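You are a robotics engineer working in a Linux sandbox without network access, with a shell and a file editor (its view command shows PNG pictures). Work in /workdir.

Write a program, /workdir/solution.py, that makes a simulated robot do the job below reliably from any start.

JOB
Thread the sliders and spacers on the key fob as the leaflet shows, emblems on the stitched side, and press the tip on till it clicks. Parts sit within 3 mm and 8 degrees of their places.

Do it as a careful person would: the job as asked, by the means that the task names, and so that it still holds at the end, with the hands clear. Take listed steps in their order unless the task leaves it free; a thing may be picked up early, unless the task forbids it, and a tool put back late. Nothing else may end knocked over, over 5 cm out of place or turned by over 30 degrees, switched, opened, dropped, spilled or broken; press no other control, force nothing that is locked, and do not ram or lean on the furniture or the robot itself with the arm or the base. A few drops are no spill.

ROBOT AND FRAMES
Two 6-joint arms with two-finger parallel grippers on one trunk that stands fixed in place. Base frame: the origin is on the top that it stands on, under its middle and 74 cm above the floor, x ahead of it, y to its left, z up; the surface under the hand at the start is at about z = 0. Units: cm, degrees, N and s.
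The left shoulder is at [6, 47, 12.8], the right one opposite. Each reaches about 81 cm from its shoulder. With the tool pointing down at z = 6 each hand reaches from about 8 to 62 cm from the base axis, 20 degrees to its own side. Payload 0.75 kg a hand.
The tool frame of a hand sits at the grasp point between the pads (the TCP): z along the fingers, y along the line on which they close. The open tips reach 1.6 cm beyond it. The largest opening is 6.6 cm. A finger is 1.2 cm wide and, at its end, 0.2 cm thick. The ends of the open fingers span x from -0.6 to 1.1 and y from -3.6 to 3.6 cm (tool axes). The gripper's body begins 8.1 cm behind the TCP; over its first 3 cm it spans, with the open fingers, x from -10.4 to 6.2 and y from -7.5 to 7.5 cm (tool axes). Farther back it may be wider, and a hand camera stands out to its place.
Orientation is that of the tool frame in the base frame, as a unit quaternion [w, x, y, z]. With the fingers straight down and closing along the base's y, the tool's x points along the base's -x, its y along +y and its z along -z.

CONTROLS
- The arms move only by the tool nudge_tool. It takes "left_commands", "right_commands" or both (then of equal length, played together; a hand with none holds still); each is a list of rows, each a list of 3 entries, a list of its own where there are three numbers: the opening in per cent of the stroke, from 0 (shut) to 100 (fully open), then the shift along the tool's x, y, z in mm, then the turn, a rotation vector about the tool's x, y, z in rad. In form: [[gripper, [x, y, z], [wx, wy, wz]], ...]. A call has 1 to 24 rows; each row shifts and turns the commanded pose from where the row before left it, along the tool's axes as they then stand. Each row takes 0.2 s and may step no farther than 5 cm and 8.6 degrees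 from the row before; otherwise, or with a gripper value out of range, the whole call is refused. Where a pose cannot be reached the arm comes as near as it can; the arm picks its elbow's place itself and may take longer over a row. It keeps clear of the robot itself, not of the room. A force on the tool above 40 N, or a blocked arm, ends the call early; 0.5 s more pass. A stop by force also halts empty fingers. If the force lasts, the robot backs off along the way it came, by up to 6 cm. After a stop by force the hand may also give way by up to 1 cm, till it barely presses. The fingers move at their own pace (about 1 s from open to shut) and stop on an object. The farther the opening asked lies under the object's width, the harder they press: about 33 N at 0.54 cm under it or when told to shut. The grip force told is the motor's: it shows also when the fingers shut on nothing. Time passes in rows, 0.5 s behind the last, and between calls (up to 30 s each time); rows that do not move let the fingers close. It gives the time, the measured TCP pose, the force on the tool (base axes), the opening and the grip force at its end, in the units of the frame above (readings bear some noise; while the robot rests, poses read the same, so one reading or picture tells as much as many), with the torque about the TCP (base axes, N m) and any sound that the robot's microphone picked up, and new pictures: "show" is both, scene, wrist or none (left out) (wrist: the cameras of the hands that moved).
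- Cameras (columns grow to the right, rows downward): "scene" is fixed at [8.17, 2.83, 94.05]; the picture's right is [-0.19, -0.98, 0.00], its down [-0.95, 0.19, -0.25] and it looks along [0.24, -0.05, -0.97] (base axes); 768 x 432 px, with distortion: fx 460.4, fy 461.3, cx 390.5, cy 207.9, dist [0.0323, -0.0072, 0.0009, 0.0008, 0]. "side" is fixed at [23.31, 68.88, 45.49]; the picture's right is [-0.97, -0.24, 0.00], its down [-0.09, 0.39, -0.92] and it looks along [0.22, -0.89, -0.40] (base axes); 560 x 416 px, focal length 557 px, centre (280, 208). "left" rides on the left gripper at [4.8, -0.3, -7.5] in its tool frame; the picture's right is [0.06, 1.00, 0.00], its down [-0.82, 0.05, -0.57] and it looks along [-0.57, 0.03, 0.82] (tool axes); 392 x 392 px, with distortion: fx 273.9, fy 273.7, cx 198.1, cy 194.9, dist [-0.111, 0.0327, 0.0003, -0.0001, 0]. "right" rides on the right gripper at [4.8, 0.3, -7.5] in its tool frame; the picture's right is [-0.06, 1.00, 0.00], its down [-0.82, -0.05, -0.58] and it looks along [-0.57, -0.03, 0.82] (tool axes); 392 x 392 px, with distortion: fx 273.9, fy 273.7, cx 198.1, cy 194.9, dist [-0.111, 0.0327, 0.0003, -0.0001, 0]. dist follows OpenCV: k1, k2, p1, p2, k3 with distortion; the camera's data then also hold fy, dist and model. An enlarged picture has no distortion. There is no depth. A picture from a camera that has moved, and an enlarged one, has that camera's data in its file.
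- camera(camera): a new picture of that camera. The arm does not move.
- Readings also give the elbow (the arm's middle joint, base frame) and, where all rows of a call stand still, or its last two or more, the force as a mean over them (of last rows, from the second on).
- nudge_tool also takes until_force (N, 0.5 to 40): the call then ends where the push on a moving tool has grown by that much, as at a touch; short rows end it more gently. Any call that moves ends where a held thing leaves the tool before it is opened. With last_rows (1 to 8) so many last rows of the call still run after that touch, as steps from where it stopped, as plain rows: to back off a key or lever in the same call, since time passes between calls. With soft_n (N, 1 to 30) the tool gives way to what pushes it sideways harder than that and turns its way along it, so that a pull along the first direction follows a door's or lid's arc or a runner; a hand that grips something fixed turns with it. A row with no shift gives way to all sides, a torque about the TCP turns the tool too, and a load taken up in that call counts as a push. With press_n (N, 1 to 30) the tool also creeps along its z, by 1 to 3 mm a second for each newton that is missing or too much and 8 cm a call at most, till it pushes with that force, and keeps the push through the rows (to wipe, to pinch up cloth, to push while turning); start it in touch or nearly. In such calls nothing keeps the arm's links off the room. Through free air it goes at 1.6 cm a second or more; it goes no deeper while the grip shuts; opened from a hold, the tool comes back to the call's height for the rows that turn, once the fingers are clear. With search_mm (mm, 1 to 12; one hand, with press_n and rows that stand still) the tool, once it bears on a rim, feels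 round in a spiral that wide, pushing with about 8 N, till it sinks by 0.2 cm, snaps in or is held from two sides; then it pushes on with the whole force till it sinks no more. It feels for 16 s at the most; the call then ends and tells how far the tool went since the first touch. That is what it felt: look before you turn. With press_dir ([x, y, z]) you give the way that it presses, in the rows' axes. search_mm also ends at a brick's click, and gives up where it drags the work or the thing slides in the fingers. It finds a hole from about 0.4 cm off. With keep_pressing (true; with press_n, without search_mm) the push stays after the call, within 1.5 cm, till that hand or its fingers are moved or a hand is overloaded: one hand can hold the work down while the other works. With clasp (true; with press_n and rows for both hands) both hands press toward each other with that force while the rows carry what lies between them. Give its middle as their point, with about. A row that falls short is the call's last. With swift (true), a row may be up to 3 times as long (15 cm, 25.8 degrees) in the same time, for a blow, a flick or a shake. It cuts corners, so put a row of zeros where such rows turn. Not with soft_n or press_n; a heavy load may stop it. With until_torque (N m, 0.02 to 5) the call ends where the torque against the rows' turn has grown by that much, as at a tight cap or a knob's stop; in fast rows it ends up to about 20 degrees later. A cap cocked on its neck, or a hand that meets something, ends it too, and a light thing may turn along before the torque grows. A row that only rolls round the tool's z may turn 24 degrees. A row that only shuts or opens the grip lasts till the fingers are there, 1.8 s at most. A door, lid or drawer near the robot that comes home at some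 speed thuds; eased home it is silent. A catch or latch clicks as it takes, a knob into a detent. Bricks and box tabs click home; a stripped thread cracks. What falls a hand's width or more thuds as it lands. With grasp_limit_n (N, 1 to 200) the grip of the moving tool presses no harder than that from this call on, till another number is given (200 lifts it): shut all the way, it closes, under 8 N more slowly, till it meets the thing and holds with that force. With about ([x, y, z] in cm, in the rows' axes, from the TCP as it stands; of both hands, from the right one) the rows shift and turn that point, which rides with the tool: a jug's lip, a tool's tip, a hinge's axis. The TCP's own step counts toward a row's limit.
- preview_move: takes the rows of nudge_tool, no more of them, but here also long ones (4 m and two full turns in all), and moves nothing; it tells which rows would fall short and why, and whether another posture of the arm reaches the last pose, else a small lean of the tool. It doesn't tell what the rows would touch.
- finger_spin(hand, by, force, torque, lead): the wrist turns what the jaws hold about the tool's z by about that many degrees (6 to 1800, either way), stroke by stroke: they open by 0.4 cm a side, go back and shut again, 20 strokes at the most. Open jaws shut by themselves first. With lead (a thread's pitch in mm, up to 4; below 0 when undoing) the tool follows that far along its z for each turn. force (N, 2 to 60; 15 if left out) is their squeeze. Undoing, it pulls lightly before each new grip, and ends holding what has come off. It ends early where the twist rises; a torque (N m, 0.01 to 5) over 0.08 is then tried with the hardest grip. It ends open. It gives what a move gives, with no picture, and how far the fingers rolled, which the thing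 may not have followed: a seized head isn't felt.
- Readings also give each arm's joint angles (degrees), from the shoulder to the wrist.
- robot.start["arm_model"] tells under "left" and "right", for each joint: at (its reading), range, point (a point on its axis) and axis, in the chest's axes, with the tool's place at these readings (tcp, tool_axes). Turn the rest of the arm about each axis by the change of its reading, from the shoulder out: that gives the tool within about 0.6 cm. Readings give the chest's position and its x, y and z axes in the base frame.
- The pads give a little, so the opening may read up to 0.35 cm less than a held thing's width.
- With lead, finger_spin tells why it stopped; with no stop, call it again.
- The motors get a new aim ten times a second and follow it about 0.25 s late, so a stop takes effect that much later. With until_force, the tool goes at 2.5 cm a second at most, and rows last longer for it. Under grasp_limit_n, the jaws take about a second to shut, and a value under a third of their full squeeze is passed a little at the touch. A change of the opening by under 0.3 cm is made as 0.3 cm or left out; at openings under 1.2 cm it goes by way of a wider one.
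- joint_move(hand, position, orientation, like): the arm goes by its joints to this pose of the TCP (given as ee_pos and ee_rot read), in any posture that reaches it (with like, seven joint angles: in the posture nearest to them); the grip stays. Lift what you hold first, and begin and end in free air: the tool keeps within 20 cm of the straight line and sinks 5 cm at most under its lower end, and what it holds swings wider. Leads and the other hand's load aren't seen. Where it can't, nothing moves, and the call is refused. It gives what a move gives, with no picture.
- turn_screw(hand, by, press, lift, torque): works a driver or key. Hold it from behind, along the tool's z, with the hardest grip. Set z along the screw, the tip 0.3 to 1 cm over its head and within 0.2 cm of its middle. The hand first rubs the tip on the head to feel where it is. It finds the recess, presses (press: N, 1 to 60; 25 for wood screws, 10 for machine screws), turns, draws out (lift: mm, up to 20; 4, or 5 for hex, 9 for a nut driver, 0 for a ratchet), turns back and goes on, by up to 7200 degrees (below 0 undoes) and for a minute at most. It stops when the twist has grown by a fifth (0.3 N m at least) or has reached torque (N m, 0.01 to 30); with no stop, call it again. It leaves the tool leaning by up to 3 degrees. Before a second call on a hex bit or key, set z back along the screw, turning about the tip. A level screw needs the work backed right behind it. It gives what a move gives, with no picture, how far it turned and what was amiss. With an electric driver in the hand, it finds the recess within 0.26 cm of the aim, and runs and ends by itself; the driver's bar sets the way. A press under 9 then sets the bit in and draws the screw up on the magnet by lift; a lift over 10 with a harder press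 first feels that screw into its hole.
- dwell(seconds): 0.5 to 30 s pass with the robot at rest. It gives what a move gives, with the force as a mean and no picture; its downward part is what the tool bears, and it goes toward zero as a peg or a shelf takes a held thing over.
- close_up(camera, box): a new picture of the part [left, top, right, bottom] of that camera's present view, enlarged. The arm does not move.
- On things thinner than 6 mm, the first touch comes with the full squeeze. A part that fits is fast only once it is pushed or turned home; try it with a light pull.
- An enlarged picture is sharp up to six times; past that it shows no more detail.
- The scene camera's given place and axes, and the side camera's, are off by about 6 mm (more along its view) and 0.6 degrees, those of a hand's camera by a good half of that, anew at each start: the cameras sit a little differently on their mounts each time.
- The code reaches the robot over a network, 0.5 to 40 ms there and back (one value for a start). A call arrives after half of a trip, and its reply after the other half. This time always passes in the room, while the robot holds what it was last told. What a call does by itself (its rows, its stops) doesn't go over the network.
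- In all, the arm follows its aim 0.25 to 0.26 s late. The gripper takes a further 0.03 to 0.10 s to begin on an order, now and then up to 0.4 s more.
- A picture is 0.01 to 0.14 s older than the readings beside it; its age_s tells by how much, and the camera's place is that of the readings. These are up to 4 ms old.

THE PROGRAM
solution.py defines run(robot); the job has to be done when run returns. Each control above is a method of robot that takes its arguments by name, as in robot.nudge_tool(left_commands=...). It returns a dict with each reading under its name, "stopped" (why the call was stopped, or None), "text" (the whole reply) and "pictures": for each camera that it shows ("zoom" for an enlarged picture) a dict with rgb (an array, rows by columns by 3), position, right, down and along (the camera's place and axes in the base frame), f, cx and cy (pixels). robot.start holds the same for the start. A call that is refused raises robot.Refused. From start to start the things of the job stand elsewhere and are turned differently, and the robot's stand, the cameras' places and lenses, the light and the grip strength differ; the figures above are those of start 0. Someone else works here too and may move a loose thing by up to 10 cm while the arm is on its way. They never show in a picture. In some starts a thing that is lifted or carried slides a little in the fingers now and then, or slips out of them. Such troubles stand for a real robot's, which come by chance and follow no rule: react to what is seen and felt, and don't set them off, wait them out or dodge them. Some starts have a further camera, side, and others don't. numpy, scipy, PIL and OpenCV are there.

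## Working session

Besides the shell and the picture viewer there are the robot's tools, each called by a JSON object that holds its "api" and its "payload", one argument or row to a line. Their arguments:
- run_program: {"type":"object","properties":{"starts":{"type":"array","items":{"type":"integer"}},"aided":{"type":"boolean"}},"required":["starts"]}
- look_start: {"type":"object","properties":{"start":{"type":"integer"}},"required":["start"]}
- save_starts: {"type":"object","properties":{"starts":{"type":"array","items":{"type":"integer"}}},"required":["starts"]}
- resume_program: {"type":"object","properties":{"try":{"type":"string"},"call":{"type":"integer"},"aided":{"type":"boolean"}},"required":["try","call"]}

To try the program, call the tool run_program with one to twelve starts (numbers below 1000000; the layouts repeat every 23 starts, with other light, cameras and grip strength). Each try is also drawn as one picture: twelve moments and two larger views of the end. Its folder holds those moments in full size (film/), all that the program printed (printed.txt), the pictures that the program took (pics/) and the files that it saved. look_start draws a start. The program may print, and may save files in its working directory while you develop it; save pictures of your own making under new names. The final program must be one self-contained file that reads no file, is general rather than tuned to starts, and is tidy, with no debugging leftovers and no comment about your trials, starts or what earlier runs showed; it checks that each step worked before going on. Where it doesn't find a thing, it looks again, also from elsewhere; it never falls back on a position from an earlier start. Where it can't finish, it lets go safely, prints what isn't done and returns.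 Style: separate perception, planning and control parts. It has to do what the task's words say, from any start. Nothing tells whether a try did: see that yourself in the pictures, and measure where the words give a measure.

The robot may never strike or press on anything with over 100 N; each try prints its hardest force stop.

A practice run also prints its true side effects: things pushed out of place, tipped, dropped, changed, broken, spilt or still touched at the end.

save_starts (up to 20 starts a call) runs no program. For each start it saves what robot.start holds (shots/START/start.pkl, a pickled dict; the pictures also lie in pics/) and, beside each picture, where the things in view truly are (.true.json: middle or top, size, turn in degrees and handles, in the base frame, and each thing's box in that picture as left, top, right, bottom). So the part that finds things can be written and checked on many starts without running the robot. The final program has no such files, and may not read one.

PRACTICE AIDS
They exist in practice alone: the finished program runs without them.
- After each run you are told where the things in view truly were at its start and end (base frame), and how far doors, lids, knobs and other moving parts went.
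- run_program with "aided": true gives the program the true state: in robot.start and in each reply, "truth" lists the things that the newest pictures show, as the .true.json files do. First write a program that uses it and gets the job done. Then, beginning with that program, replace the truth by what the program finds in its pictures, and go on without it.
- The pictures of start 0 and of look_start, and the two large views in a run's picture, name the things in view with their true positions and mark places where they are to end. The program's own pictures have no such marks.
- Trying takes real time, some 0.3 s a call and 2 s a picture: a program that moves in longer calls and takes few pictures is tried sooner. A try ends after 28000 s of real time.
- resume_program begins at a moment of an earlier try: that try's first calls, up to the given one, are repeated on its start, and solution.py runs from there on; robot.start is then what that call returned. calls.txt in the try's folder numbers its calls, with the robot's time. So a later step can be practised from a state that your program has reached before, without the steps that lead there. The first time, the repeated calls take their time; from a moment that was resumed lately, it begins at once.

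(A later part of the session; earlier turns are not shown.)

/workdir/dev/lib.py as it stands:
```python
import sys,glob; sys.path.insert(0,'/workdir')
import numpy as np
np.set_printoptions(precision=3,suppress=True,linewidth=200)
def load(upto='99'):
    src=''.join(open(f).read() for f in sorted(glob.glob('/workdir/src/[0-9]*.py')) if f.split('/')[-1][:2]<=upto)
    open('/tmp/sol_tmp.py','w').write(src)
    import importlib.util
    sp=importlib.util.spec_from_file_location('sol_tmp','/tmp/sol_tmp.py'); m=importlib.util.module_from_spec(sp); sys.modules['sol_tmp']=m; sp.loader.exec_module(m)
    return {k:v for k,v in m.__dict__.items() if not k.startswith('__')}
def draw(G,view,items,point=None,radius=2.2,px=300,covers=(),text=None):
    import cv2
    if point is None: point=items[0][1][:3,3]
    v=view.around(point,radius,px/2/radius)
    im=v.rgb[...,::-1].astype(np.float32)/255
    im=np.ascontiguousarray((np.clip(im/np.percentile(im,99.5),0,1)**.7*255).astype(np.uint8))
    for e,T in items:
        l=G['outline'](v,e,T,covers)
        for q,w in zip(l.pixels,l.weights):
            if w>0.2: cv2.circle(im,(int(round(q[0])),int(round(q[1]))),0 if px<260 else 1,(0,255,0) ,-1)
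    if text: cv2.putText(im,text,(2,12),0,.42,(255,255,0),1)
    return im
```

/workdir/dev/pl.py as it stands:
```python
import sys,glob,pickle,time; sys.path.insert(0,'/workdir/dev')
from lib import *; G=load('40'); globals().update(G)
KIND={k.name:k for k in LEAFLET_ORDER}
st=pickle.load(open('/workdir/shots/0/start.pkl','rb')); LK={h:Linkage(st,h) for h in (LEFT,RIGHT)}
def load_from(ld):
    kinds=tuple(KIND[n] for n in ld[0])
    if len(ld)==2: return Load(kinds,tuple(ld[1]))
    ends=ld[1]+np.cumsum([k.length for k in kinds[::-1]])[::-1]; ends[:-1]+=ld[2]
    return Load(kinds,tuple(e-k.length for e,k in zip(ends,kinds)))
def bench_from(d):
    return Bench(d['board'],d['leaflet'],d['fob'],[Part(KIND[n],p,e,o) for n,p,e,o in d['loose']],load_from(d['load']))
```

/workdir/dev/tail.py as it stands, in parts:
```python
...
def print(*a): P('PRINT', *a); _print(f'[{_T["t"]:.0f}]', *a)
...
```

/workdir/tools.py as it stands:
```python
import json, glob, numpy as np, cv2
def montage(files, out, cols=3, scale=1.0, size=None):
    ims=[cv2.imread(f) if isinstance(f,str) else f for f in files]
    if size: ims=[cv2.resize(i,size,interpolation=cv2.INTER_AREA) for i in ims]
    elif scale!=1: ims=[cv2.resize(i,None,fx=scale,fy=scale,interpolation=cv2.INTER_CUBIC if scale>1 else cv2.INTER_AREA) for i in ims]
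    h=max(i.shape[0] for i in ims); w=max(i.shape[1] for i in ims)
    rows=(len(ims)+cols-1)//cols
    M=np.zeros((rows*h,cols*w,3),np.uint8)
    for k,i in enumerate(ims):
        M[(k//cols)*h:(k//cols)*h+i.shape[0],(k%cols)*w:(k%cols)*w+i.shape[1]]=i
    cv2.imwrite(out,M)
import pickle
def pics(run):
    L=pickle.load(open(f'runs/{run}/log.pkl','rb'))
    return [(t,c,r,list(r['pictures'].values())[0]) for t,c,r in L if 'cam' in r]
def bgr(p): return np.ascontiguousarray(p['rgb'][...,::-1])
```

{"api": "run_program", "payload": {
  "starts": [369,370,371,372,374,375,377,379,380,382,384,389],
  "aided": false
}}

```text
start 369: the program ran to its end; ended at 716 s after 437 calls; force stops 0; side effects: none; picture: runs/026_start369/film.png
truly, at the start (base frame, cm): slider key fob middle [32.7, 3.7, 2.0], turned 90.0 degrees; blue slider middle [36.8, -13.2, 2.0], turned 38.0 degrees; brass spacer middle [49.3, -9.5, 2.0], turned 56.0 degrees; white slider middle [49.3, 19.1, 2.0], turned -88.0 degrees; brass spacer middle [42.8, -8.2, 2.0], turned -105.0 degrees; red slider middle [43.9, 6.5, 2.0], turned -70.0 degrees; brass spacer middle [32.8, 19.3, 2.0], turned 120.0 degrees; yellow slider middle [46.7, 11.1, 2.0], turned 7.0 degrees; brass spacer middle [45.3, 1.9, 2.0], turned -99.0 degrees; green slider middle [26.8, 27.6, 2.0], turned -36.0 degrees; silver strap tip middle [29.2, -14.9, 2.0], turned -90.0 degrees; key fob board middle [35.7, 2.2, 0.7], turned -90.0 degrees; key fob leaflet middle [65.8, -2.3, 13.3], turned -93.0 degrees; yellow duster middle [31.2, 55.9, 2.3], its own corners [[42.1, 58.5, 0.2], [32.7, 56.8, 0.1], [23.5, 46.8, 0.1], [33.3, 58.8, 6.2]], 20% lying open
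truly, at the end (base frame, cm): slider key fob middle [32.8, 3.6, 2.0], turned -150.0 degrees; blue slider middle [32.8, 5.4, 2.0], turned 91.0 degrees; brass spacer middle [32.8, 4.3, 2.0], turned 91.0 degrees; white slider middle [32.8, 3.2, 2.0], turned -89.0 degrees; brass spacer middle [32.9, -0.1, 2.0], turned -89.0 degrees; red slider middle [32.9, 1.0, 2.0], turned -89.0 degrees; brass spacer middle [32.9, -2.3, 2.0], turned 91.0 degrees; yellow slider middle [32.9, -1.2, 2.0], turned 91.0 degrees; brass spacer middle [32.8, 2.1, 2.0], turned -89.0 degrees; green slider middle [32.9, -3.4, 2.0], turned 91.0 degrees; silver strap tip middle [33.0, -5.3, 2.0], turned -84.0 degrees; yellow duster middle [31.2, 55.9, 2.3], its own corners [[42.1, 58.5, 0.2], [32.7, 56.8, 0.1], [23.5, 46.8, 0.1], [33.3, 58.8, 6.2]], 20% lying open; rolled hide middle [72.5, 50.5, 13.5], turned 130.0 degrees; rolled hide middle [71.0, 61.5, 17.0], turned 130.0 degrees; edge gum pot middle [71.5, -57.5, 4.2], turned -105.0 degrees; key fob board middle [35.7, 2.2, 0.7], turned -90.0 degrees
Done: all parts are on the fob, and the tip has clicked.

start 370: the program ran to its end; ended at 891 s after 567 calls; force stops 0; side effects: none; picture: runs/026_start370/film.png
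truly, at the start (base frame, cm): slider key fob middle [32.5, 3.0, 2.0], turned 90.0 degrees; blue slider middle [40.6, 2.2, 2.0], turned 165.0 degrees; brass spacer middle [40.5, 11.7, 2.0], turned -4.0 degrees; white slider middle [51.0, 6.9, 1.2], turned -106.0 degrees; brass spacer middle [50.6, -7.4, 0.6], turned -155.0 degrees; red slider middle [40.7, -8.4, 2.0], turned 132.0 degrees; brass spacer middle [26.5, 23.9, 2.0], turned 54.0 degrees; yellow slider middle [46.5, 22.8, 2.0], turned -168.0 degrees; brass spacer middle [45.4, -0.9, 2.0], turned 171.0 degrees; green slider middle [29.0, 18.5, 2.0], turned -90.0 degrees; silver strap tip middle [29.0, -15.5, 2.0], turned -90.0 degrees; key fob board middle [35.5, 1.5, 0.7], turned -90.0 degrees; key fob leaflet middle [65.8, -0.6, 13.3], turned -95.0 degrees
truly, at the end (base frame, cm): slider key fob middle [32.5, 2.9, 2.0], turned -59.0 degrees; blue slider middle [32.5, 4.7, 2.0], turned 88.0 degrees; brass spacer middle [32.5, -0.8, 2.0], turned 89.0 degrees; white slider middle [32.5, 2.5, 2.0], turned -92.0 degrees; brass spacer middle [32.5, 3.6, 2.0], turned -92.0 degrees; red slider middle [32.5, 0.3, 2.0], turned 88.0 degrees; brass spacer middle [32.5, -3.1, 2.0], turned -90.0 degrees; yellow slider middle [32.5, -1.9, 2.0], turned -91.0 degrees; brass spacer middle [32.5, 1.4, 2.0], turned -92.0 degrees; green slider middle [32.5, -4.2, 2.0], turned -90.0 degrees; silver strap tip middle [32.5, -6.0, 2.0], turned -137.0 degrees; yellow duster middle [31.2, 55.9, 2.3], its own corners [[42.1, 58.5, 0.2], [32.7, 56.8, 0.1], [23.5, 46.8, 0.1], [33.3, 58.8, 6.2]], 20% lying open; rolled hide middle [72.5, 50.5, 13.5], turned 130.0 degrees; rolled hide middle [71.0, 61.5, 17.0], turned 130.0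 degrees
Done: all parts are on the fob, and the tip has clicked.

start 371: the program ran to its end; ended at 960 s after 603 calls; force stops 0; side effects: none; picture: runs/026_start371/film.png
truly, at the start (base frame, cm): slider key fob middle [32.5, 3.0, 2.0], turned 90.0 degrees; blue slider middle [41.6, 7.1, 2.0], turned 125.0 degrees; brass spacer middle [46.4, 14.8, 2.0], turned 104.0 degrees; white slider middle [45.6, 18.5, 2.0], turned 127.0 degrees; brass spacer middle [51.2, 2.5, 0.6], turned 73.0 degrees; red slider middle [38.6, -5.9, 2.0], turned 111.0 degrees; brass spacer middle [30.4, 19.0, 2.0], turned -102.0 degrees; yellow slider middle [37.2, 18.1, 2.0], turned 152.0 degrees; brass spacer middle [38.3, -15.6, 2.0], turned -56.0 degrees; green slider middle [35.8, 30.4, 2.0], turned -80.0 degrees; silver strap tip middle [29.0, -15.5, 2.0], turned -90.0 degrees; key fob board middle [35.5, 1.5, 0.7], turned -90.0 degrees; key fob leaflet middle [65.8, 1.1, 13.3], turned -92.0 degrees
truly, at the end (base frame, cm): slider key fob middle [32.3, 2.8, 2.0], turned -42.0 degrees; blue slider middle [32.3, 4.6, 2.0], turned 90.0 degrees; brass spacer middle [32.3, -3.2, 2.0], turned 89.0 degrees; white slider middle [32.3, 2.4, 2.0], turned 90.0 degrees; brass spacer middle [32.3, 3.5, 2.0], turned 90.0 degrees; red slider middle [32.3, 0.2, 2.0], turned 90.0 degrees; brass spacer middle [32.3, 1.3, 2.0], turned -90.0 degrees; yellow slider middle [32.3, -2.1, 2.0], turned 90.0 degrees; brass spacer middle [32.3, -1.0, 2.0], turned -90.0 degrees; green slider middle [32.3, -4.3, 2.0], turned -90.0 degrees; silver strap tip middle [32.4, -6.1, 2.0], turned -101.0 degrees; yellow duster middle [31.2, 55.9, 2.3], its own corners [[42.1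, 58.5, 0.2], [32.7, 56.9, 0.1], [23.5, 46.8, 0.1], [33.2, 58.8, 6.2]], 20% lying open; rolled hide middle [72.5, 50.5, 13.5], turned 130.0 degrees; rolled hide middle [71.0, 61.5, 17.0], turned 130.0 degrees; edge gum pot middle [71.5, -57.5, 4.2], turned -105.0 degrees; key fob board middle [35.5, 1.5, 0.7], turned -90.0 degrees
Looking again, as the yellow slider is not where it was.
Done: all parts are on the fob, and the tip has clicked.

start 372: the program ran to its end; ended at 976 s after 597 calls; force stops 0; side effects: none; picture: runs/026_start372/film.png
truly, at the start (base frame, cm): slider key fob middle [32.4, 3.4, 2.0], turned 88.0 degrees; blue slider middle [46.9, -7.6, 2.0], turned 149.0 degrees; brass spacer middle [45.3, -14.5, 2.0], turned 25.0 degrees; white slider middle [51.3, 9.7, 1.2], turned -76.0 degrees; brass spacer middle [41.9, -1.4, 2.0], turned -49.0 degrees; red slider middle [51.3, 16.1, 0.7], turned 32.0 degrees; brass spacer middle [34.7, 29.4, 2.0], turned 73.0 degrees; yellow slider middle [45.5, -2.6, 2.0], turned -169.0 degrees; brass spacer middle [38.6, 3.8, 2.0], turned 38.0 degrees; green slider middle [31.7, 24.4, 2.0], turned -126.0 degrees; silver strap tip middle [28.3, -15.0, 2.0], turned -92.0 degrees; key fob board middle [35.3, 1.8, 0.7], turned -92.0 degrees; key fob leaflet middle [65.9, -0.4, 13.3], turned -93.0 degrees
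truly, at the end (base frame, cm): slider key fob middle [32.9, 3.2, 2.0], turned -62.0 degrees; blue slider middle [32.9, 5.0, 2.0], turned -90.0 degrees; brass spacer middle [32.9, 3.9, 2.0], turned 90.0 degrees; white slider middle [32.9, 2.8, 2.0], turned -90.0 degrees; brass spacer middle [32.9, 1.7, 2.0], turned -90.0 degrees; red slider middle [32.9, 0.5, 2.0], turned 90.0 degrees; brass spacer middle [32.9, -2.8, 2.0], turned -90.0 degrees; yellow slider middle [32.9, -1.7, 2.0], turned -90.0 degrees; brass spacer middle [32.9, -0.6, 2.0], turned 90.0 degrees; green slider middle [32.9, -3.9, 2.0], turned -90.0 degrees; silver strap tip middle [33.0, -5.7, 2.0], turned -115.0 degrees; yellow duster middle [31.2, 55.9, 2.3], its own corners [[42.1, 58.5, 0.2], [32.7, 56.9, 0.1], [23.5, 46.8, 0.1], [33.2, 58.8, 6.2]], 20% lying open; rolled hide middle [72.5, 50.5, 13.5], turned 130.0 degrees; edge gum pot middle [71.5, -57.5, 4.2], turned -105.0 degrees; key fob board middle [35.4, 1.8, 0.7], turned -92.0 degrees
Looking again, as the brass spacer is not where it was.
Looking again, as a move ended early (stopped in row 3 (left hand): the held thing left the tool; the commanded pose is now the measured one).
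Done: all parts are on the fob, and the tip has clicked.

start 374: the program ran to its end; ended at 827 s after 511 calls; force stops 0; side effects: none; picture: runs/026_start374/film.png
truly, at the start (base frame, cm): slider key fob middle [31.3, 9.3, 2.0], turned 85.0 degrees; blue slider middle [44.1, -10.3, 2.0], turned -160.0 degrees; brass spacer middle [38.3, 16.9, 2.0], turned -5.0 degrees; white slider middle [46.9, -2.0, 2.0], turned -123.0 degrees; brass spacer middle [36.0, 4.1, 2.0], turned 57.0 degrees; red slider middle [38.8, -4.6, 2.0], turned 161.0 degrees; brass spacer middle [35.1, 30.5, 2.0], turned 56.0 degrees; yellow slider middle [49.3, 10.6, 0.7], turned 175.0 degrees; brass spacer middle [48.9, 17.3, 2.0], turned 151.0 degrees; green slider middle [31.1, 26.6, 2.0], turned -148.0 degrees; silver strap tip middle [26.2, -8.8, 2.0], turned -95.0 degrees; key fob board middle [34.2, 7.6, 0.7], turned -95.0 degrees; yellow duster middle [31.2, 55.9, 2.3], its own corners [[42.1, 58.5, 0.2], [32.7, 56.8, 0.1], [23.5, 46.8, 0.1], [33.3, 58.8, 6.2]], 20% lying open; key fob leaflet middle [66.9, 1.0, 13.3], turned -86.0 degrees
truly, at the end (base frame, cm): slider key fob middle [31.5, 9.2, 2.0], turned -21.0 degrees; blue slider middle [31.6, 11.0, 2.0], turned -94.0 degrees; brass spacer middle [31.2, 5.5, 2.0], turned -94.0 degrees; white slider middle [31.4, 8.8, 2.0], turned -94.0 degrees; brass spacer middle [31.5, 9.9, 2.0], turned 86.0 degrees; red slider middle [31.3, 6.6, 2.0], turned -94.0 degrees; brass spacer middle [31.1, 3.3, 2.0], turned 86.0 degrees; yellow slider middle [31.1, 4.4, 2.0], turned 86.0 degrees; brass spacer middle [31.3, 7.7, 2.0], turned 86.0 degrees; green slider middle [31.0, 2.2, 2.0], turned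 -94.0 degrees; silver strap tip middle [30.9, 0.3, 2.0], turned -104.0 degrees; yellow duster middle [31.2, 55.9, 2.3], its own corners [[42.1, 58.5, 0.2], [32.7, 56.8, 0.1], [23.5, 46.8, 0.1], [33.3, 58.8, 6.2]], 20% lying open; key fob board middle [34.2, 7.6, 0.7], turned -95.0 degrees; rolled hide middle [72.5, 50.5, 13.5], turned 130.0 degrees; rolled hide middle [71.0, 61.5, 17.0], turned 130.0 degrees; edge gum pot middle [71.5, -57.5, 4.2], turned -105.0 degrees
Done: all parts are on the fob, and the tip has clicked.

start 375: the program ran to its end; ended at 751 s after 466 calls; force stops 0; side effects: none; picture: runs/026_start375/film.png
truly, at the start (base frame, cm): slider key fob middle [30.8, 3.7, 2.0], turned 89.0 degrees; blue slider middle [42.8, 5.2, 2.0], turned -136.0 degrees; brass spacer middle [45.2, -1.2, 2.0], turned -62.0 degrees; white slider middle [37.8, -9.2, 2.0], turned 157.0 degrees; brass spacer middle [45.3, -16.6, 2.0], turned 123.0 degrees; red slider middle [42.3, -5.7, 2.0], turned 63.0 degrees; brass spacer middle [32.0, 17.5, 2.0], turned 94.0 degrees; yellow slider middle [36.2, 0.9, 2.0], turned -35.0 degrees; brass spacer middle [47.5, 5.3, 2.0], turned -176.0 degrees; green slider middle [34.9, 31.7, 2.0], turned -126.0 degrees; silver strap tip middle [27.0, -14.7, 2.0], turned -91.0 degrees; key fob board middle [33.8, 2.2, 0.7], turned -91.0 degrees; key fob leaflet middle [66.9, -1.0, 13.3], turned -90.0 degrees; yellow duster middle [31.2, 55.9, 2.3], its own corners [[42.1, 58.5, 0.2], [32.7, 56.8, 0.1], [23.5, 46.8, 0.1], [33.3, 58.8, 6.2]], 20% lying open
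truly, at the end (base frame, cm): slider key fob middle [30.8, 3.7, 2.0], turned -127.0 degrees; blue slider middle [30.8, 5.5, 2.0], turned -91.0 degrees; brass spacer middle [30.8, 2.2, 2.0], turned -91.0 degrees; white slider middle [30.8, 3.3, 2.0], turned -91.0 degrees; brass spacer middle [30.7, -2.2, 2.0], turned 89.0 degrees; red slider middle [30.7, 1.1, 2.0], turned 89.0 degrees; brass spacer middle [30.8, 4.4, 2.0], turned 89.0 degrees; yellow slider middle [30.7, -1.1, 2.0], turned -91.0 degrees; brass spacer middle [30.7, 0.0, 2.0], turned -91.0 degrees; green slider middle [30.7, -3.3, 2.0], turned -91.0 degrees; silver strap tip middle [30.6, -5.2, 2.0], turned -46.0 degrees; yellow duster middle [31.2, 55.9, 2.3], its own corners [[42.1, 58.5, 0.2], [32.7, 56.8, 0.1], [23.5, 46.8, 0.1], [33.3, 58.8, 6.2]], 20% lying open; rolled hide middle [72.5, 50.5, 13.5], turned 130.0 degrees; rolled hide middle [71.0, 61.5, 17.0], turned 130.0 degrees; edge gum pot middle [71.5, -57.5, 4.2], turned -105.0 degrees; key fob board middle [33.8, 2.2, 0.7], turned -91.0 degrees
Done: all parts are on the fob, and the tip has clicked.

start 377: the program ran to its end; ended at 777 s after 475 calls; force stops 0; side effects: none; picture: runs/026_start377/film.png
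truly, at the start (base frame, cm): slider key fob middle [32.6, 6.8, 2.0], turned 91.0 degrees; blue slider middle [47.1, 1.5, 2.0], turned 163.0 degrees; brass spacer middle [44.9, 12.7, 2.0], turned 67.0 degrees; white slider middle [36.9, 0.1, 2.0], turned 74.0 degrees; brass spacer middle [50.8, 16.1, 0.4], turned -82.0 degrees; red slider middle [43.0, -15.1, 2.0], turned 21.0 degrees; brass spacer middle [32.9, 32.1, 2.0], turned 104.0 degrees; yellow slider middle [43.4, -1.2, 2.0], turned 111.0 degrees; brass spacer middle [42.6, -10.7, 2.0], turned -141.0 degrees; green slider middle [25.2, 30.5, 2.0], turned 46.0 degrees; silver strap tip middle [29.5, -11.8, 2.0], turned -89.0 degrees; key fob board middle [35.6, 5.3, 0.7], turned -89.0 degrees; key fob leaflet middle [63.6, 4.1, 13.3], turned -89.0 degrees
truly, at the end (base frame, cm): slider key fob middle [32.6, 6.7, 2.0], turned -159.0 degrees; blue slider middle [32.5, 8.5, 2.0], turned 91.0 degrees; brass spacer middle [32.7, 0.8, 2.0], turned 91.0 degrees; white slider middle [32.5, 6.3, 2.0], turned 91.0 degrees; brass spacer middle [32.5, 7.4, 2.0], turned -89.0 degrees; red slider middle [32.6, 4.1, 2.0], turned 91.0 degrees; brass spacer middle [32.6, 5.2, 2.0], turned 91.0 degrees; yellow slider middle [32.6, 1.9, 2.0], turned 91.0 degrees; brass spacer middle [32.6, 3.0, 2.0], turned -89.0 degrees; green slider middle [32.7, -0.3, 2.0], turned 91.0 degrees; silver strap tip middle [32.8, -2.2, 2.0], turned -76.0 degrees; yellow duster middle [31.2, 60.9, 2.3], its own corners [[42.1, 63.5, 0.2], [32.7, 61.9, 0.1], [23.5, 51.8, 0.1], [33.2, 63.8, 6.2]], 20% lying open; rolled hide middle [72.5, 55.5, 13.5], turned 130.0 degrees; key fob board middle [35.6, 5.3, 0.7], turned -89.0 degrees;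 edge gum pot middle [71.5, -52.5, 4.2], turned -105.0 degrees; rolled hide middle [71.0, 66.5, 17.0], turned 130.0 degrees
Done: all parts are on the fob, and the tip has clicked.

start 379: the program ran to its end; ended at 832 s after 500 calls; force stops 0; side effects: none; picture: runs/026_start379/film.png
truly, at the start (base frame, cm): slider key fob middle [32.5, -2.0, 2.0], turned 90.0 degrees; blue slider middle [37.9, -10.7, 2.0], turned -153.0 degrees; brass spacer middle [41.7, 5.1, 2.0], turned -107.0 degrees; white slider middle [51.3, -8.3, 0.6], turned 57.0 degrees; brass spacer middle [40.0, -0.1, 2.0], turned -148.0 degrees; red slider middle [51.4, 2.1, 0.6], turned 29.0 degrees; brass spacer middle [34.3, 22.6, 2.0], turned 97.0 degrees; yellow slider middle [39.5, 9.4, 2.0], turned 178.0 degrees; brass spacer middle [45.7, -17.3, 2.0], turned 71.0 degrees; green slider middle [25.3, 13.6, 2.0], turned 116.0 degrees; silver strap tip middle [29.0, -20.5, 2.0], turned -90.0 degrees; key fob board middle [35.5, -3.5, 0.7], turned -90.0 degrees; key fob leaflet middle [65.6, 7.6, 13.3], turned -84.0 degrees; yellow duster middle [31.2, 50.9, 2.3], its own corners [[42.1, 53.5, 0.2], [32.7, 51.8, 0.1], [23.5, 41.8, 0.1], [33.3, 53.8, 6.2]], 20% lying open
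truly, at the end (base frame, cm): slider key fob middle [32.7, -2.3, 2.0], turned -112.0 degrees; blue slider middle [32.7, -0.5, 2.0], turned -89.0 degrees; brass spacer middle [32.7, -6.0, 2.0], turned -89.0 degrees; white slider middle [32.7, -2.7, 2.0], turned 91.0 degrees; brass spacer middle [32.7, -3.8, 2.0], turned -89.0 degrees; red slider middle [32.7, -4.9, 2.0], turned 91.0 degrees; brass spacer middle [32.8, -8.2, 2.0], turned 91.0 degrees; yellow slider middle [32.8, -7.1, 2.0], turned -89.0 degrees; brass spacer middle [32.7, -1.6, 2.0], turned 91.0 degrees; green slider middle [32.8, -9.3, 2.0], turned 91.0 degrees; silver strap tip middle [32.8, -11.2, 2.0], turned -70.0 degrees; yellow duster middle [31.2, 50.9, 2.3], its own corners [[42.1, 53.5, 0.2], [32.7, 51.8, 0.1], [23.5, 41.8, 0.1], [33.3, 53.8, 6.2]], 20% lying open; rolled hide middle [72.5, 45.5, 13.5], turned 130.0 degrees; rolled hide middle [71.0, 56.5, 17.0], turned 130.0 degrees; key fob board middle [35.5, -3.5, 0.7], turned -90.0 degrees
Done: all parts are on the fob, and the tip has clicked.

start 380: the program ran to its end; ended at 807 s after 501 calls; force stops 0; side effects: none; picture: runs/026_start380/film.png
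truly, at the start (base frame, cm): slider key fob middle [32.5, 3.0, 2.0], turned 90.0 degrees; blue slider middle [36.1, -17.0, 2.0], turned -166.0 degrees; brass spacer middle [51.1, 5.4, 0.6], turned -93.0 degrees; white slider middle [42.7, 15.5, 2.0], turned -138.0 degrees; brass spacer middle [49.3, -12.9, 2.0], turned 70.0 degrees; red slider middle [46.9, -6.2, 2.0], turned -177.0 degrees; brass spacer middle [28.2, 16.9, 2.0], turned 89.0 degrees; yellow slider middle [43.7, 0.0, 2.0], turned 129.0 degrees; brass spacer middle [42.9, 11.6, 2.0], turned 0.0 degrees; green slider middle [31.9, 22.5, 2.0], turned -100.0 degrees; silver strap tip middle [29.0, -15.5, 2.0], turned -90.0 degrees; key fob board middle [35.5, 1.5, 0.7], turned -90.0 degrees; key fob leaflet middle [64.5, 5.6, 13.3], turned -88.0 degrees
truly, at the end (base frame, cm): slider key fob middle [32.9, 2.9, 2.0], turned -64.0 degrees; blue slider middle [32.8, 4.7, 2.0], turned -89.0 degrees; brass spacer middle [33.0, -3.0, 2.0], turned -89.0 degrees; white slider middle [32.9, 2.5, 2.0], turned -89.0 degrees; brass spacer middle [32.9, 3.6, 2.0], turned 91.0 degrees; red slider middle [32.9, 0.3, 2.0], turned -89.0 degrees; brass spacer middle [32.9, -0.8, 2.0], turned 91.0 degrees; yellow slider middle [33.0, -1.9, 2.0], turned 91.0 degrees; brass spacer middle [32.9, 1.4, 2.0], turned -89.0 degrees; green slider middle [33.0, -4.1, 2.0], turned -89.0 degrees; silver strap tip middle [33.1, -6.0, 2.0], turned -148.0 degrees; yellow duster middle [31.2, 55.9, 2.3], its own corners [[42.1, 58.5, 0.2], [32.7, 56.8, 0.1], [23.5, 46.8, 0.1], [33.3, 58.8, 6.2]], 20% lying open; rolled hide middle [72.5, 50.5, 13.5], turned 130.0 degrees; rolled hide middle [71.0, 61.5, 17.0], turned 130.0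 degrees; edge gum pot middle [71.5, -57.5, 4.2], turned -105.0 degrees
Done: all parts are on the fob, and the tip has clicked.

start 382: the program ran to its end; ended at 833 s after 528 calls; force stops 0; side effects: none; picture: runs/026_start382/film.png
truly, at the start (base frame, cm): slider key fob middle [32.5, 8.0, 2.0], turned 90.0 degrees; blue slider middle [40.5, 6.3, 2.0], turned -6.0 degrees; brass spacer middle [43.9, 14.6, 2.0], turned 21.0 degrees; white slider middle [47.9, 12.9, 2.0], turned -113.0 degrees; brass spacer middle [45.3, 7.9, 2.0], turned 1.0 degrees; red slider middle [47.3, -4.6, 2.0], turned -110.0 degrees; brass spacer middle [26.1, 24.4, 2.0], turned -157.0 degrees; yellow slider middle [43.2, -7.8, 2.0], turned -81.0 degrees; brass spacer middle [51.3, -4.2, 0.6], turned -150.0 degrees; green slider middle [32.0, 26.4, 2.0], turned 151.0 degrees; silver strap tip middle [29.0, -10.5, 2.0], turned -90.0 degrees; key fob board middle [35.5, 6.5, 0.7], turned -90.0 degrees; key fob leaflet middle [65.5, 11.3, 13.3], turned -86.0 degrees
truly, at the end (base frame, cm): slider key fob middle [32.6, 7.8, 2.0], turned -115.0 degrees; blue slider middle [32.6, 9.6, 2.0], turned -89.0 degrees; brass spacer middle [32.7, 1.9, 2.0], turned 91.0 degrees; white slider middle [32.6, 7.4, 2.0], turned 91.0 degrees; brass spacer middle [32.6, 6.3, 2.0], turned 91.0 degrees; red slider middle [32.6, 5.2, 2.0], turned -89.0 degrees; brass spacer middle [32.6, 4.1, 2.0], turned -89.0 degrees; yellow slider middle [32.7, 3.0, 2.0], turned -89.0 degrees; brass spacer middle [32.6, 8.5, 2.0], turned -89.0 degrees; green slider middle [32.7, 0.8, 2.0], turned 91.0 degrees; silver strap tip middle [32.7, -1.1, 2.0], turned -40.0 degrees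; yellow duster middle [31.2, 60.9, 2.3], its own corners [[42.1, 63.5, 0.2], [32.7, 61.8, 0.1], [23.5, 51.8, 0.1], [33.3, 63.8, 6.2]], 20% lying open; rolled hide middle [72.5, 55.5, 13.5], turned 130.0 degrees; key fob board middle [35.5, 6.5, 0.7], turned -90.0 degrees; edge gum pot middle [71.5, -52.5, 4.2], turned -105.0 degrees; rolled hide middle [71.0, 66.5, 17.0], turned 130.0 degrees
Done: all parts are on the fob, and the tip has clicked.

start 384: the program ran to its end; ended at 719 s after 412 calls; force stops 0; side effects: none; picture: runs/026_start384/film.png
truly, at the start (base frame, cm): slider key fob middle [31.4, 0.5, 2.0], turned 89.0 degrees; blue slider middle [38.7, -12.1, 2.0], turned 139.0 degrees; brass spacer middle [48.3, 12.7, 2.0], turned 26.0 degrees; white slider middle [41.9, 6.0, 2.0], turned 110.0 degrees; brass spacer middle [36.1, -18.3, 2.0], turned -90.0 degrees; red slider middle [47.8, -6.1, 2.0], turned 178.0 degrees; brass spacer middle [30.6, 19.2, 2.0], turned 88.0 degrees; yellow slider middle [39.9, -4.9, 2.0], turned 94.0 degrees; brass spacer middle [43.8, -2.0, 2.0], turned 68.0 degrees; green slider middle [34.4, 14.0, 2.0], turned -48.0 degrees; silver strap tip middle [27.4, -17.9, 2.0], turned -92.0 degrees; key fob board middle [34.3, -1.1, 0.7], turned -91.0 degrees; key fob leaflet middle [65.2, -9.5, 13.3], turned -90.0 degrees; yellow duster middle [31.2, 50.9, 2.3], its own corners [[42.1, 53.5, 0.2], [32.7, 51.9, 0.1], [23.5, 41.8, 0.1], [33.2, 53.8, 6.2]], 20% lying open
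truly, at the end (base frame, cm): slider key fob middle [31.3, 0.4, 2.0], turned 2.0 degrees; blue slider middle [31.3, 2.2, 2.0], turned 89.0 degrees; brass spacer middle [31.3, -1.1, 2.0], turned -91.0 degrees; white slider middle [31.3, 0.0, 2.0], turned 89.0 degrees; brass spacer middle [31.3, 1.1, 2.0], turned -91.0 degrees; red slider middle [31.2, -2.2, 2.0], turned -91.0 degrees; brass spacer middle [31.2, -5.5, 2.0], turned -91.0 degrees; yellow slider middle [31.2, -4.4, 2.0], turned 89.0 degrees; brass spacer middle [31.2, -3.3, 2.0], turned 89.0 degrees; green slider middle [31.1, -6.6, 2.0], turned -91.0 degrees; silver strap tip middle [31.1, -8.5, 2.0], turned -94.0 degrees; yellow duster middle [31.2, 50.9, 2.3], its own corners [[42.1, 53.5, 0.2], [32.7, 51.9, 0.1], [23.5, 41.8, 0.1], [33.2, 53.8, 6.2]], 20% lying open; rolled hide middle [72.5, 45.5, 13.5], turned 130.0 degrees; rolled hide middle [71.0, 56.5, 17.0], turned 130.0 degrees; edge gum pot middle [71.5, -62.5, 4.2], turned -105.0 degrees; key fob leaflet middle [65.2, -9.5, 13.3], turned -90.0 degrees
Done: all parts are on the fob, and the tip has clicked.

start 389: the program ran to its end; ended at 925 s after 556 calls; force stops 0; side effects: none; picture: runs/026_start389/film.png
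truly, at the start (base frame, cm): slider key fob middle [30.7, 11.6, 2.0], turned 84.0 degrees; blue slider middle [39.6, 21.2, 2.0], turned -140.0 degrees; brass spacer middle [43.8, 1.1, 2.0], turned 90.0 degrees; white slider middle [42.0, 6.7, 2.0], turned -120.0 degrees; brass spacer middle [42.5, -7.7, 2.0], turned 10.0 degrees; red slider middle [36.2, -2.4, 2.0], turned -11.0 degrees; brass spacer middle [33.7, 28.7, 2.0], turned -63.0 degrees; yellow slider middle [43.9, 14.8, 2.0], turned -146.0 degrees; brass spacer middle [46.5, 4.4, 2.0], turned 176.0 degrees; green slider middle [25.6, 26.9, 2.0], turned 161.0 degrees; silver strap tip middle [25.3, -6.5, 2.0], turned -96.0 degrees; key fob board middle [33.6, 9.8, 0.7], turned -96.0 degrees; key fob leaflet middle [65.8, 6.1, 13.3], turned -94.0 degrees
truly, at the end (base frame, cm): slider key fob middle [31.6, 11.4, 2.0], turned -111.0 degrees; blue slider middle [31.6, 13.2, 2.0], turned -90.0 degrees; brass spacer middle [31.7, 9.8, 2.0], turned 90.0 degrees; white slider middle [31.6, 10.9, 2.0], turned -90.0 degrees; brass spacer middle [31.7, 7.6, 2.0], turned 90.0 degrees; red slider middle [31.7, 8.7, 2.0], turned 90.0 degrees; brass spacer middle [31.6, 12.0, 2.0], turned -90.0 degrees; yellow slider middle [31.7, 6.5, 2.0], turned 90.0 degrees; brass spacer middle [31.7, 5.4, 2.0], turned -90.0 degrees; green slider middle [31.7, 4.3, 2.0], turned -90.0 degrees; silver strap tip middle [31.6, 2.5, 2.0], turned -31.0 degrees; yellow duster middle [31.2, 65.9, 2.3], its own corners [[42.1, 68.5, 0.2], [32.7, 66.9, 0.1], [23.5, 56.8, 0.1], [33.2, 68.8, 6.2]], 20% lying open; key fob board middle [33.6, 9.8, 0.7], turned -96.0 degrees; edge gum pot middle [71.5, -47.5, 4.2], turned -105.0 degrees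; rolled hide middle [72.5, 60.5, 13.5], turned 130.0 degrees
Looking again, as a move ended early (stopped in row 2 (right hand): the held thing left the tool; the commanded pose is now the measured one).
Done: all parts are on the fob, and the tip has clicked.
```

View /workdir/runs/026_start372/film.png

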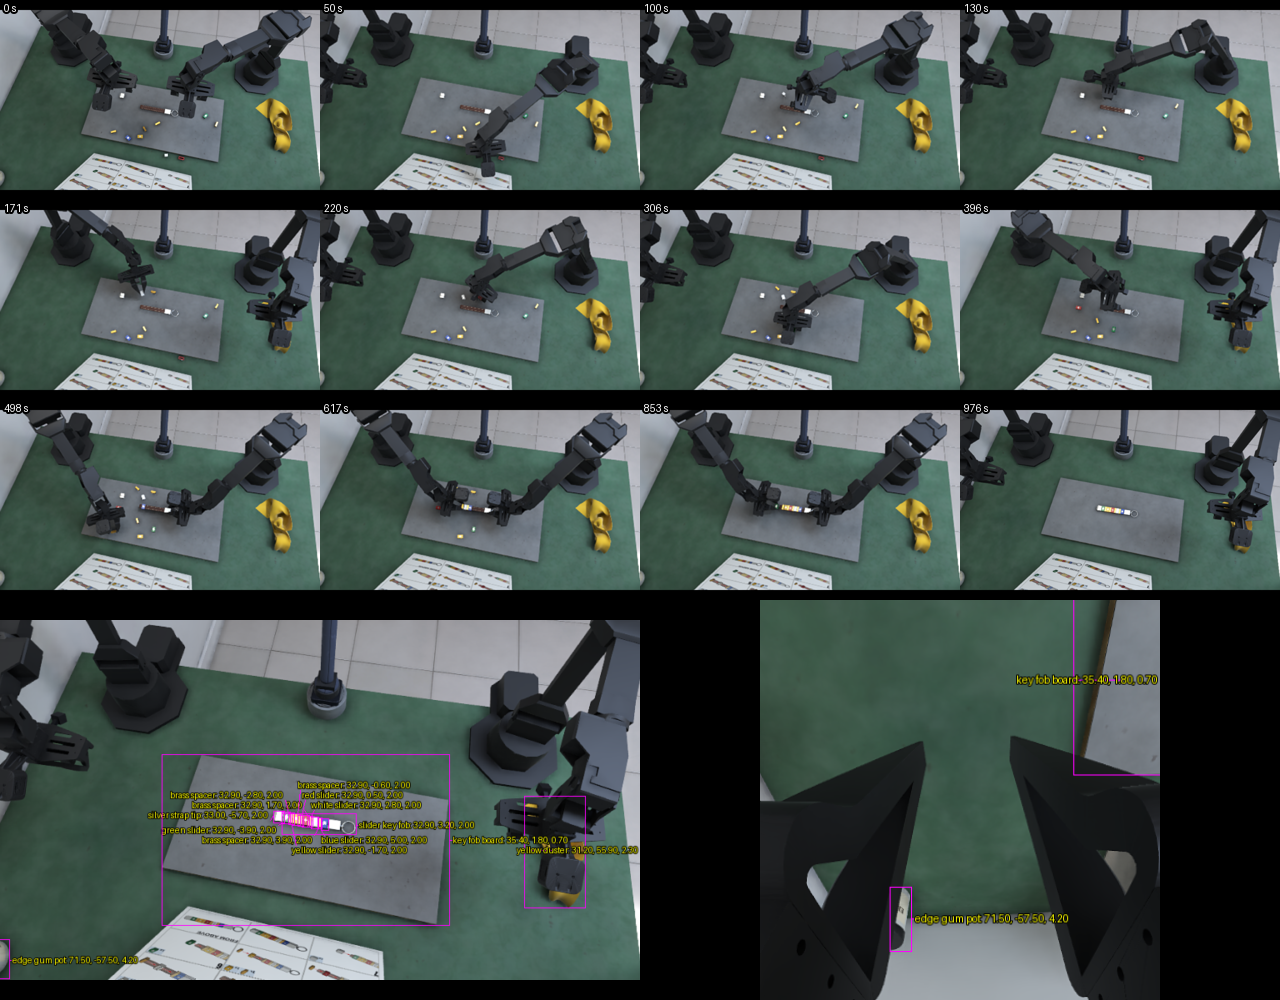

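```bash
cd /workdir/runs; ls 026_start372 026_start372/film; ls 026_start372/pics | tail -24; for s in 372 389 371; do echo == $s; cat 026_start$s/printed.txt; grep -n -i "left the tool\|stopped" 026_start$s/calls.txt | cut -c1-200 | head; done; tail -5 026_start372/calls.txt | cut -c1-200; cat ../dev/sv.py | head -40
```

```text
026_start372:
calls.txt
film
film.png
pics
printed.txt
solution.py

026_start372/film:
00_0s.png
01_50s.png
02_100s.png
03_130s.png
04_171s.png
05_220s.png
06_306s.png
07_396s.png
08_498s.png
09_617s.png
10_853s.png
11_976s.png
634_zoom.json
634_zoom.png
635_zoom.json
635_zoom.png
636_zoom.json
636_zoom.png
637_zoom.json
637_zoom.png
638_zoom.json
638_zoom.png
639_zoom.json
639_zoom.png
640_zoom.json
640_zoom.png
641_zoom.json
641_zoom.png
642_zoom.json
642_zoom.png
643_zoom.json
643_zoom.png
644_zoom.json
644_zoom.png
645_zoom.json
645_zoom.png
== 372
Looking again, as the brass spacer is not where it was.
Looking again, as a move ended early (stopped in row 3 (left hand): the held thing left the tool; the commanded pose is now the measured one).
Done: all parts are on the fob, and the tip has clicked.
== 389
Looking again, as a move ended early (stopped in row 2 (right hand): the held thing left the tool; the commanded pose is now the measured one).
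Done: all parts are on the fob, and the tip has clicked.
== 371
Looking again, as the yellow slider is not where it was.
Done: all parts are on the fob, and the tip has clicked.
593 975.5 s close_up
594 975.6 s close_up
595 975.6 s close_up
596 975.6 s close_up
597 975.7 s close_up
from pl import *
sys.path.insert(0,'/workdir'); from tools import montage
def survey(run,i=None,t=None):
    S=pickle.load(open(f'/workdir/runs/{run}/log.pkl','rb'))['surveys']
    s=S[i] if t is None else min(S,key=lambda s:abs(s['t']-t))
    v=s['view']; return View(cv2.imdecode(v[0],1),*v[1:]),bench_from(s['bench']),s
if __name__=='__main__':
    ims=[]
    for a in sys.argv[1:]:
        run,t=a.split(':')[:2]; v,b,s=survey(run,t=float(t))
        c=transform(b.fob,8*X) if a.count(':')==1 else np.r_[[float(x) for x in a.split(':')[2].split(',')],1.5]
        ims.append(draw(G,v,[],c,11,640,text=a))
    montage(ims,'/workdir/v/a.png',2)
```

```bash
cd /workdir && cat runs/026_start372/pics/645_zoom.json | head -c 900; echo; cat > dev/ends2.py <<'E'
import sys,glob,json,cv2,numpy as np
def norm(im):
    im=im.astype(np.float32); return np.ascontiguousarray((np.clip(im/np.percentile(im,99.9),0,1)*255).astype(np.uint8))
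ims=[]
for d in sorted(glob.glob(f'/workdir/runs/{sys.argv[1]}_*')):
    hand=[f for f in sorted(glob.glob(d+'/pics/*_zoom.json')) if json.load(open(f))['position'][2]<70]
    im=cv2.imread(hand[int(sys.argv[2])][:-4]+'png'); im=norm(cv2.resize(im,(392,392),interpolation=cv2.INTER_AREA))
    cv2.putText(im,d.split('_')[-1],(2,12),0,.45,(255,255,0),1); ims.append(im)
while len(ims)%4: ims.append(ims[0]*0)
cv2.imwrite('/workdir/v/a.png',np.vstack([np.hstack(ims[i:i+4]) for i in range(0,len(ims),4)]))
E
python3 dev/ends2.py 026 -2
```

```text
{"position": [60.36, 10.51, 93.12], "right": [-0.1704, 0.9854, 0.0], "down": [0.9182, 0.1587, -0.3629], "along": [-0.3576, -0.0618, -0.9318], "f": 2501.4, "cx": -303.8, "cy": -690.4, "age_s": 0.079}
```

View /workdir/v/a.png

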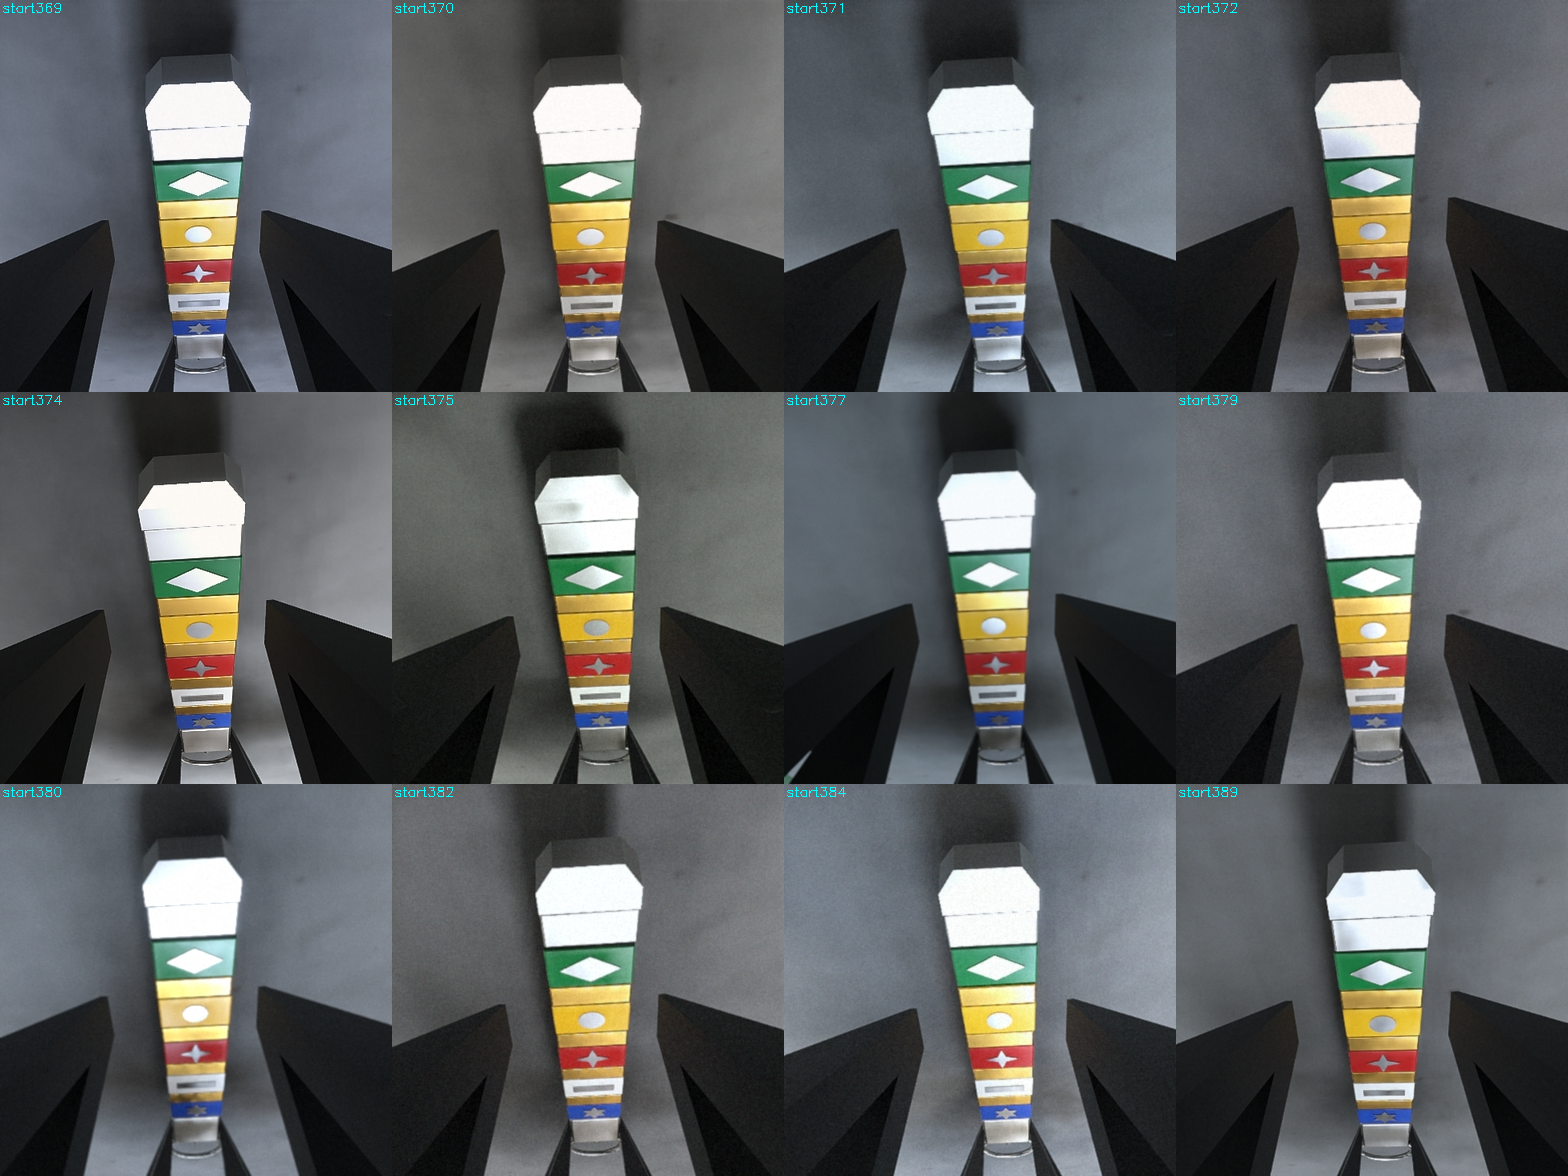

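```bash
cd /workdir && cat dev/leaf.py | head -30; cat > /tmp/st.py <<'E'
import sys,glob,json,cv2,numpy as np
def norm(im):
    im=im.astype(np.float32); return np.ascontiguousarray((np.clip(im/np.percentile(im,99.9),0,1)**.8*255).astype(np.uint8))
ims=[]
for d in sorted(glob.glob('/workdir/runs/026_*')):
    hand=[f for f in sorted(glob.glob(d+'/pics/*_zoom.json')) if json.load(open(f))['position'][2]<70]
    im=cv2.imread(hand[-38][:-4]+'png'); im=norm(cv2.resize(im,(330,330),interpolation=cv2.INTER_AREA))
    cv2.putText(im,d.split('_')[-1],(2,12),0,.45,(255,255,0),1); ims.append(im)
cv2.imwrite('/workdir/v/a.png',np.vstack([np.hstack(ims[i:i+4]) for i in range(0,len(ims),4)]))
ims=[]
for d in sorted(glob.glob('/workdir/runs/026_*')):
    sc=[f for f in sorted(glob.glob(d+'/pics/*_zoom.json')) if json.load(open(f))['position'][2]>70]
    im=cv2.imread(sc[0][:-4]+'png'); print(d,im.shape); ims.append(cv2.resize(im,(512,288),interpolation=cv2.INTER_AREA))
cv2.imwrite('/workdir/v/b.png',np.vstack([np.hstack(ims[i:i+3]) for i in range(0,len(ims),3)]))
E
python3 /tmp/st.py
```

```text
from lib import *
G=load('20'); globals().update(G)
import pickle,json
from tools import *
ims=[]
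for s in range(11,23):
    st=pickle.load(open(f'shots/{s}/start.pkl','rb')); tr={t['name']:t for t in json.load(open(f'shots/{s}/pics/000_scene.true.json'))['things']}
    k=tr['key fob leaflet']; T=frame(rotation(Z*(k['yaw']+90)*DEG),np.r_[k['centre'][:2],0])@shift(-9.65)
    u,w=np.meshgrid(np.linspace(22,-22,300),np.linspace(21,-1,150))
    P=transform(T,np.stack([w*np.cos(63*DEG),u,w*np.sin(63*DEG)],-1))
    p=st['pictures']['scene']; v=View.of(p); ims.append(v.sample(p['rgb'],v.project(P))[...,::-1].copy()); cv2.putText(ims[-1],str(s),(2,12),0,.5,(0,0,255),1)
montage(ims,'v/a.png',4)
/workdir/runs/026_start369 (435, 768, 3)
/workdir/runs/026_start370 (435, 768, 3)
/workdir/runs/026_start371 (435, 768, 3)
/workdir/runs/026_start372 (435, 768, 3)
/workdir/runs/026_start374 (435, 768, 3)
/workdir/runs/026_start375 (435, 768, 3)
/workdir/runs/026_start377 (435, 768, 3)
/workdir/runs/026_start379 (435, 768, 3)
/workdir/runs/026_start380 (435, 768, 3)
/workdir/runs/026_start382 (435, 768, 3)
/workdir/runs/026_start384 (435, 768, 3)
/workdir/runs/026_start389 (435, 768, 3)
```

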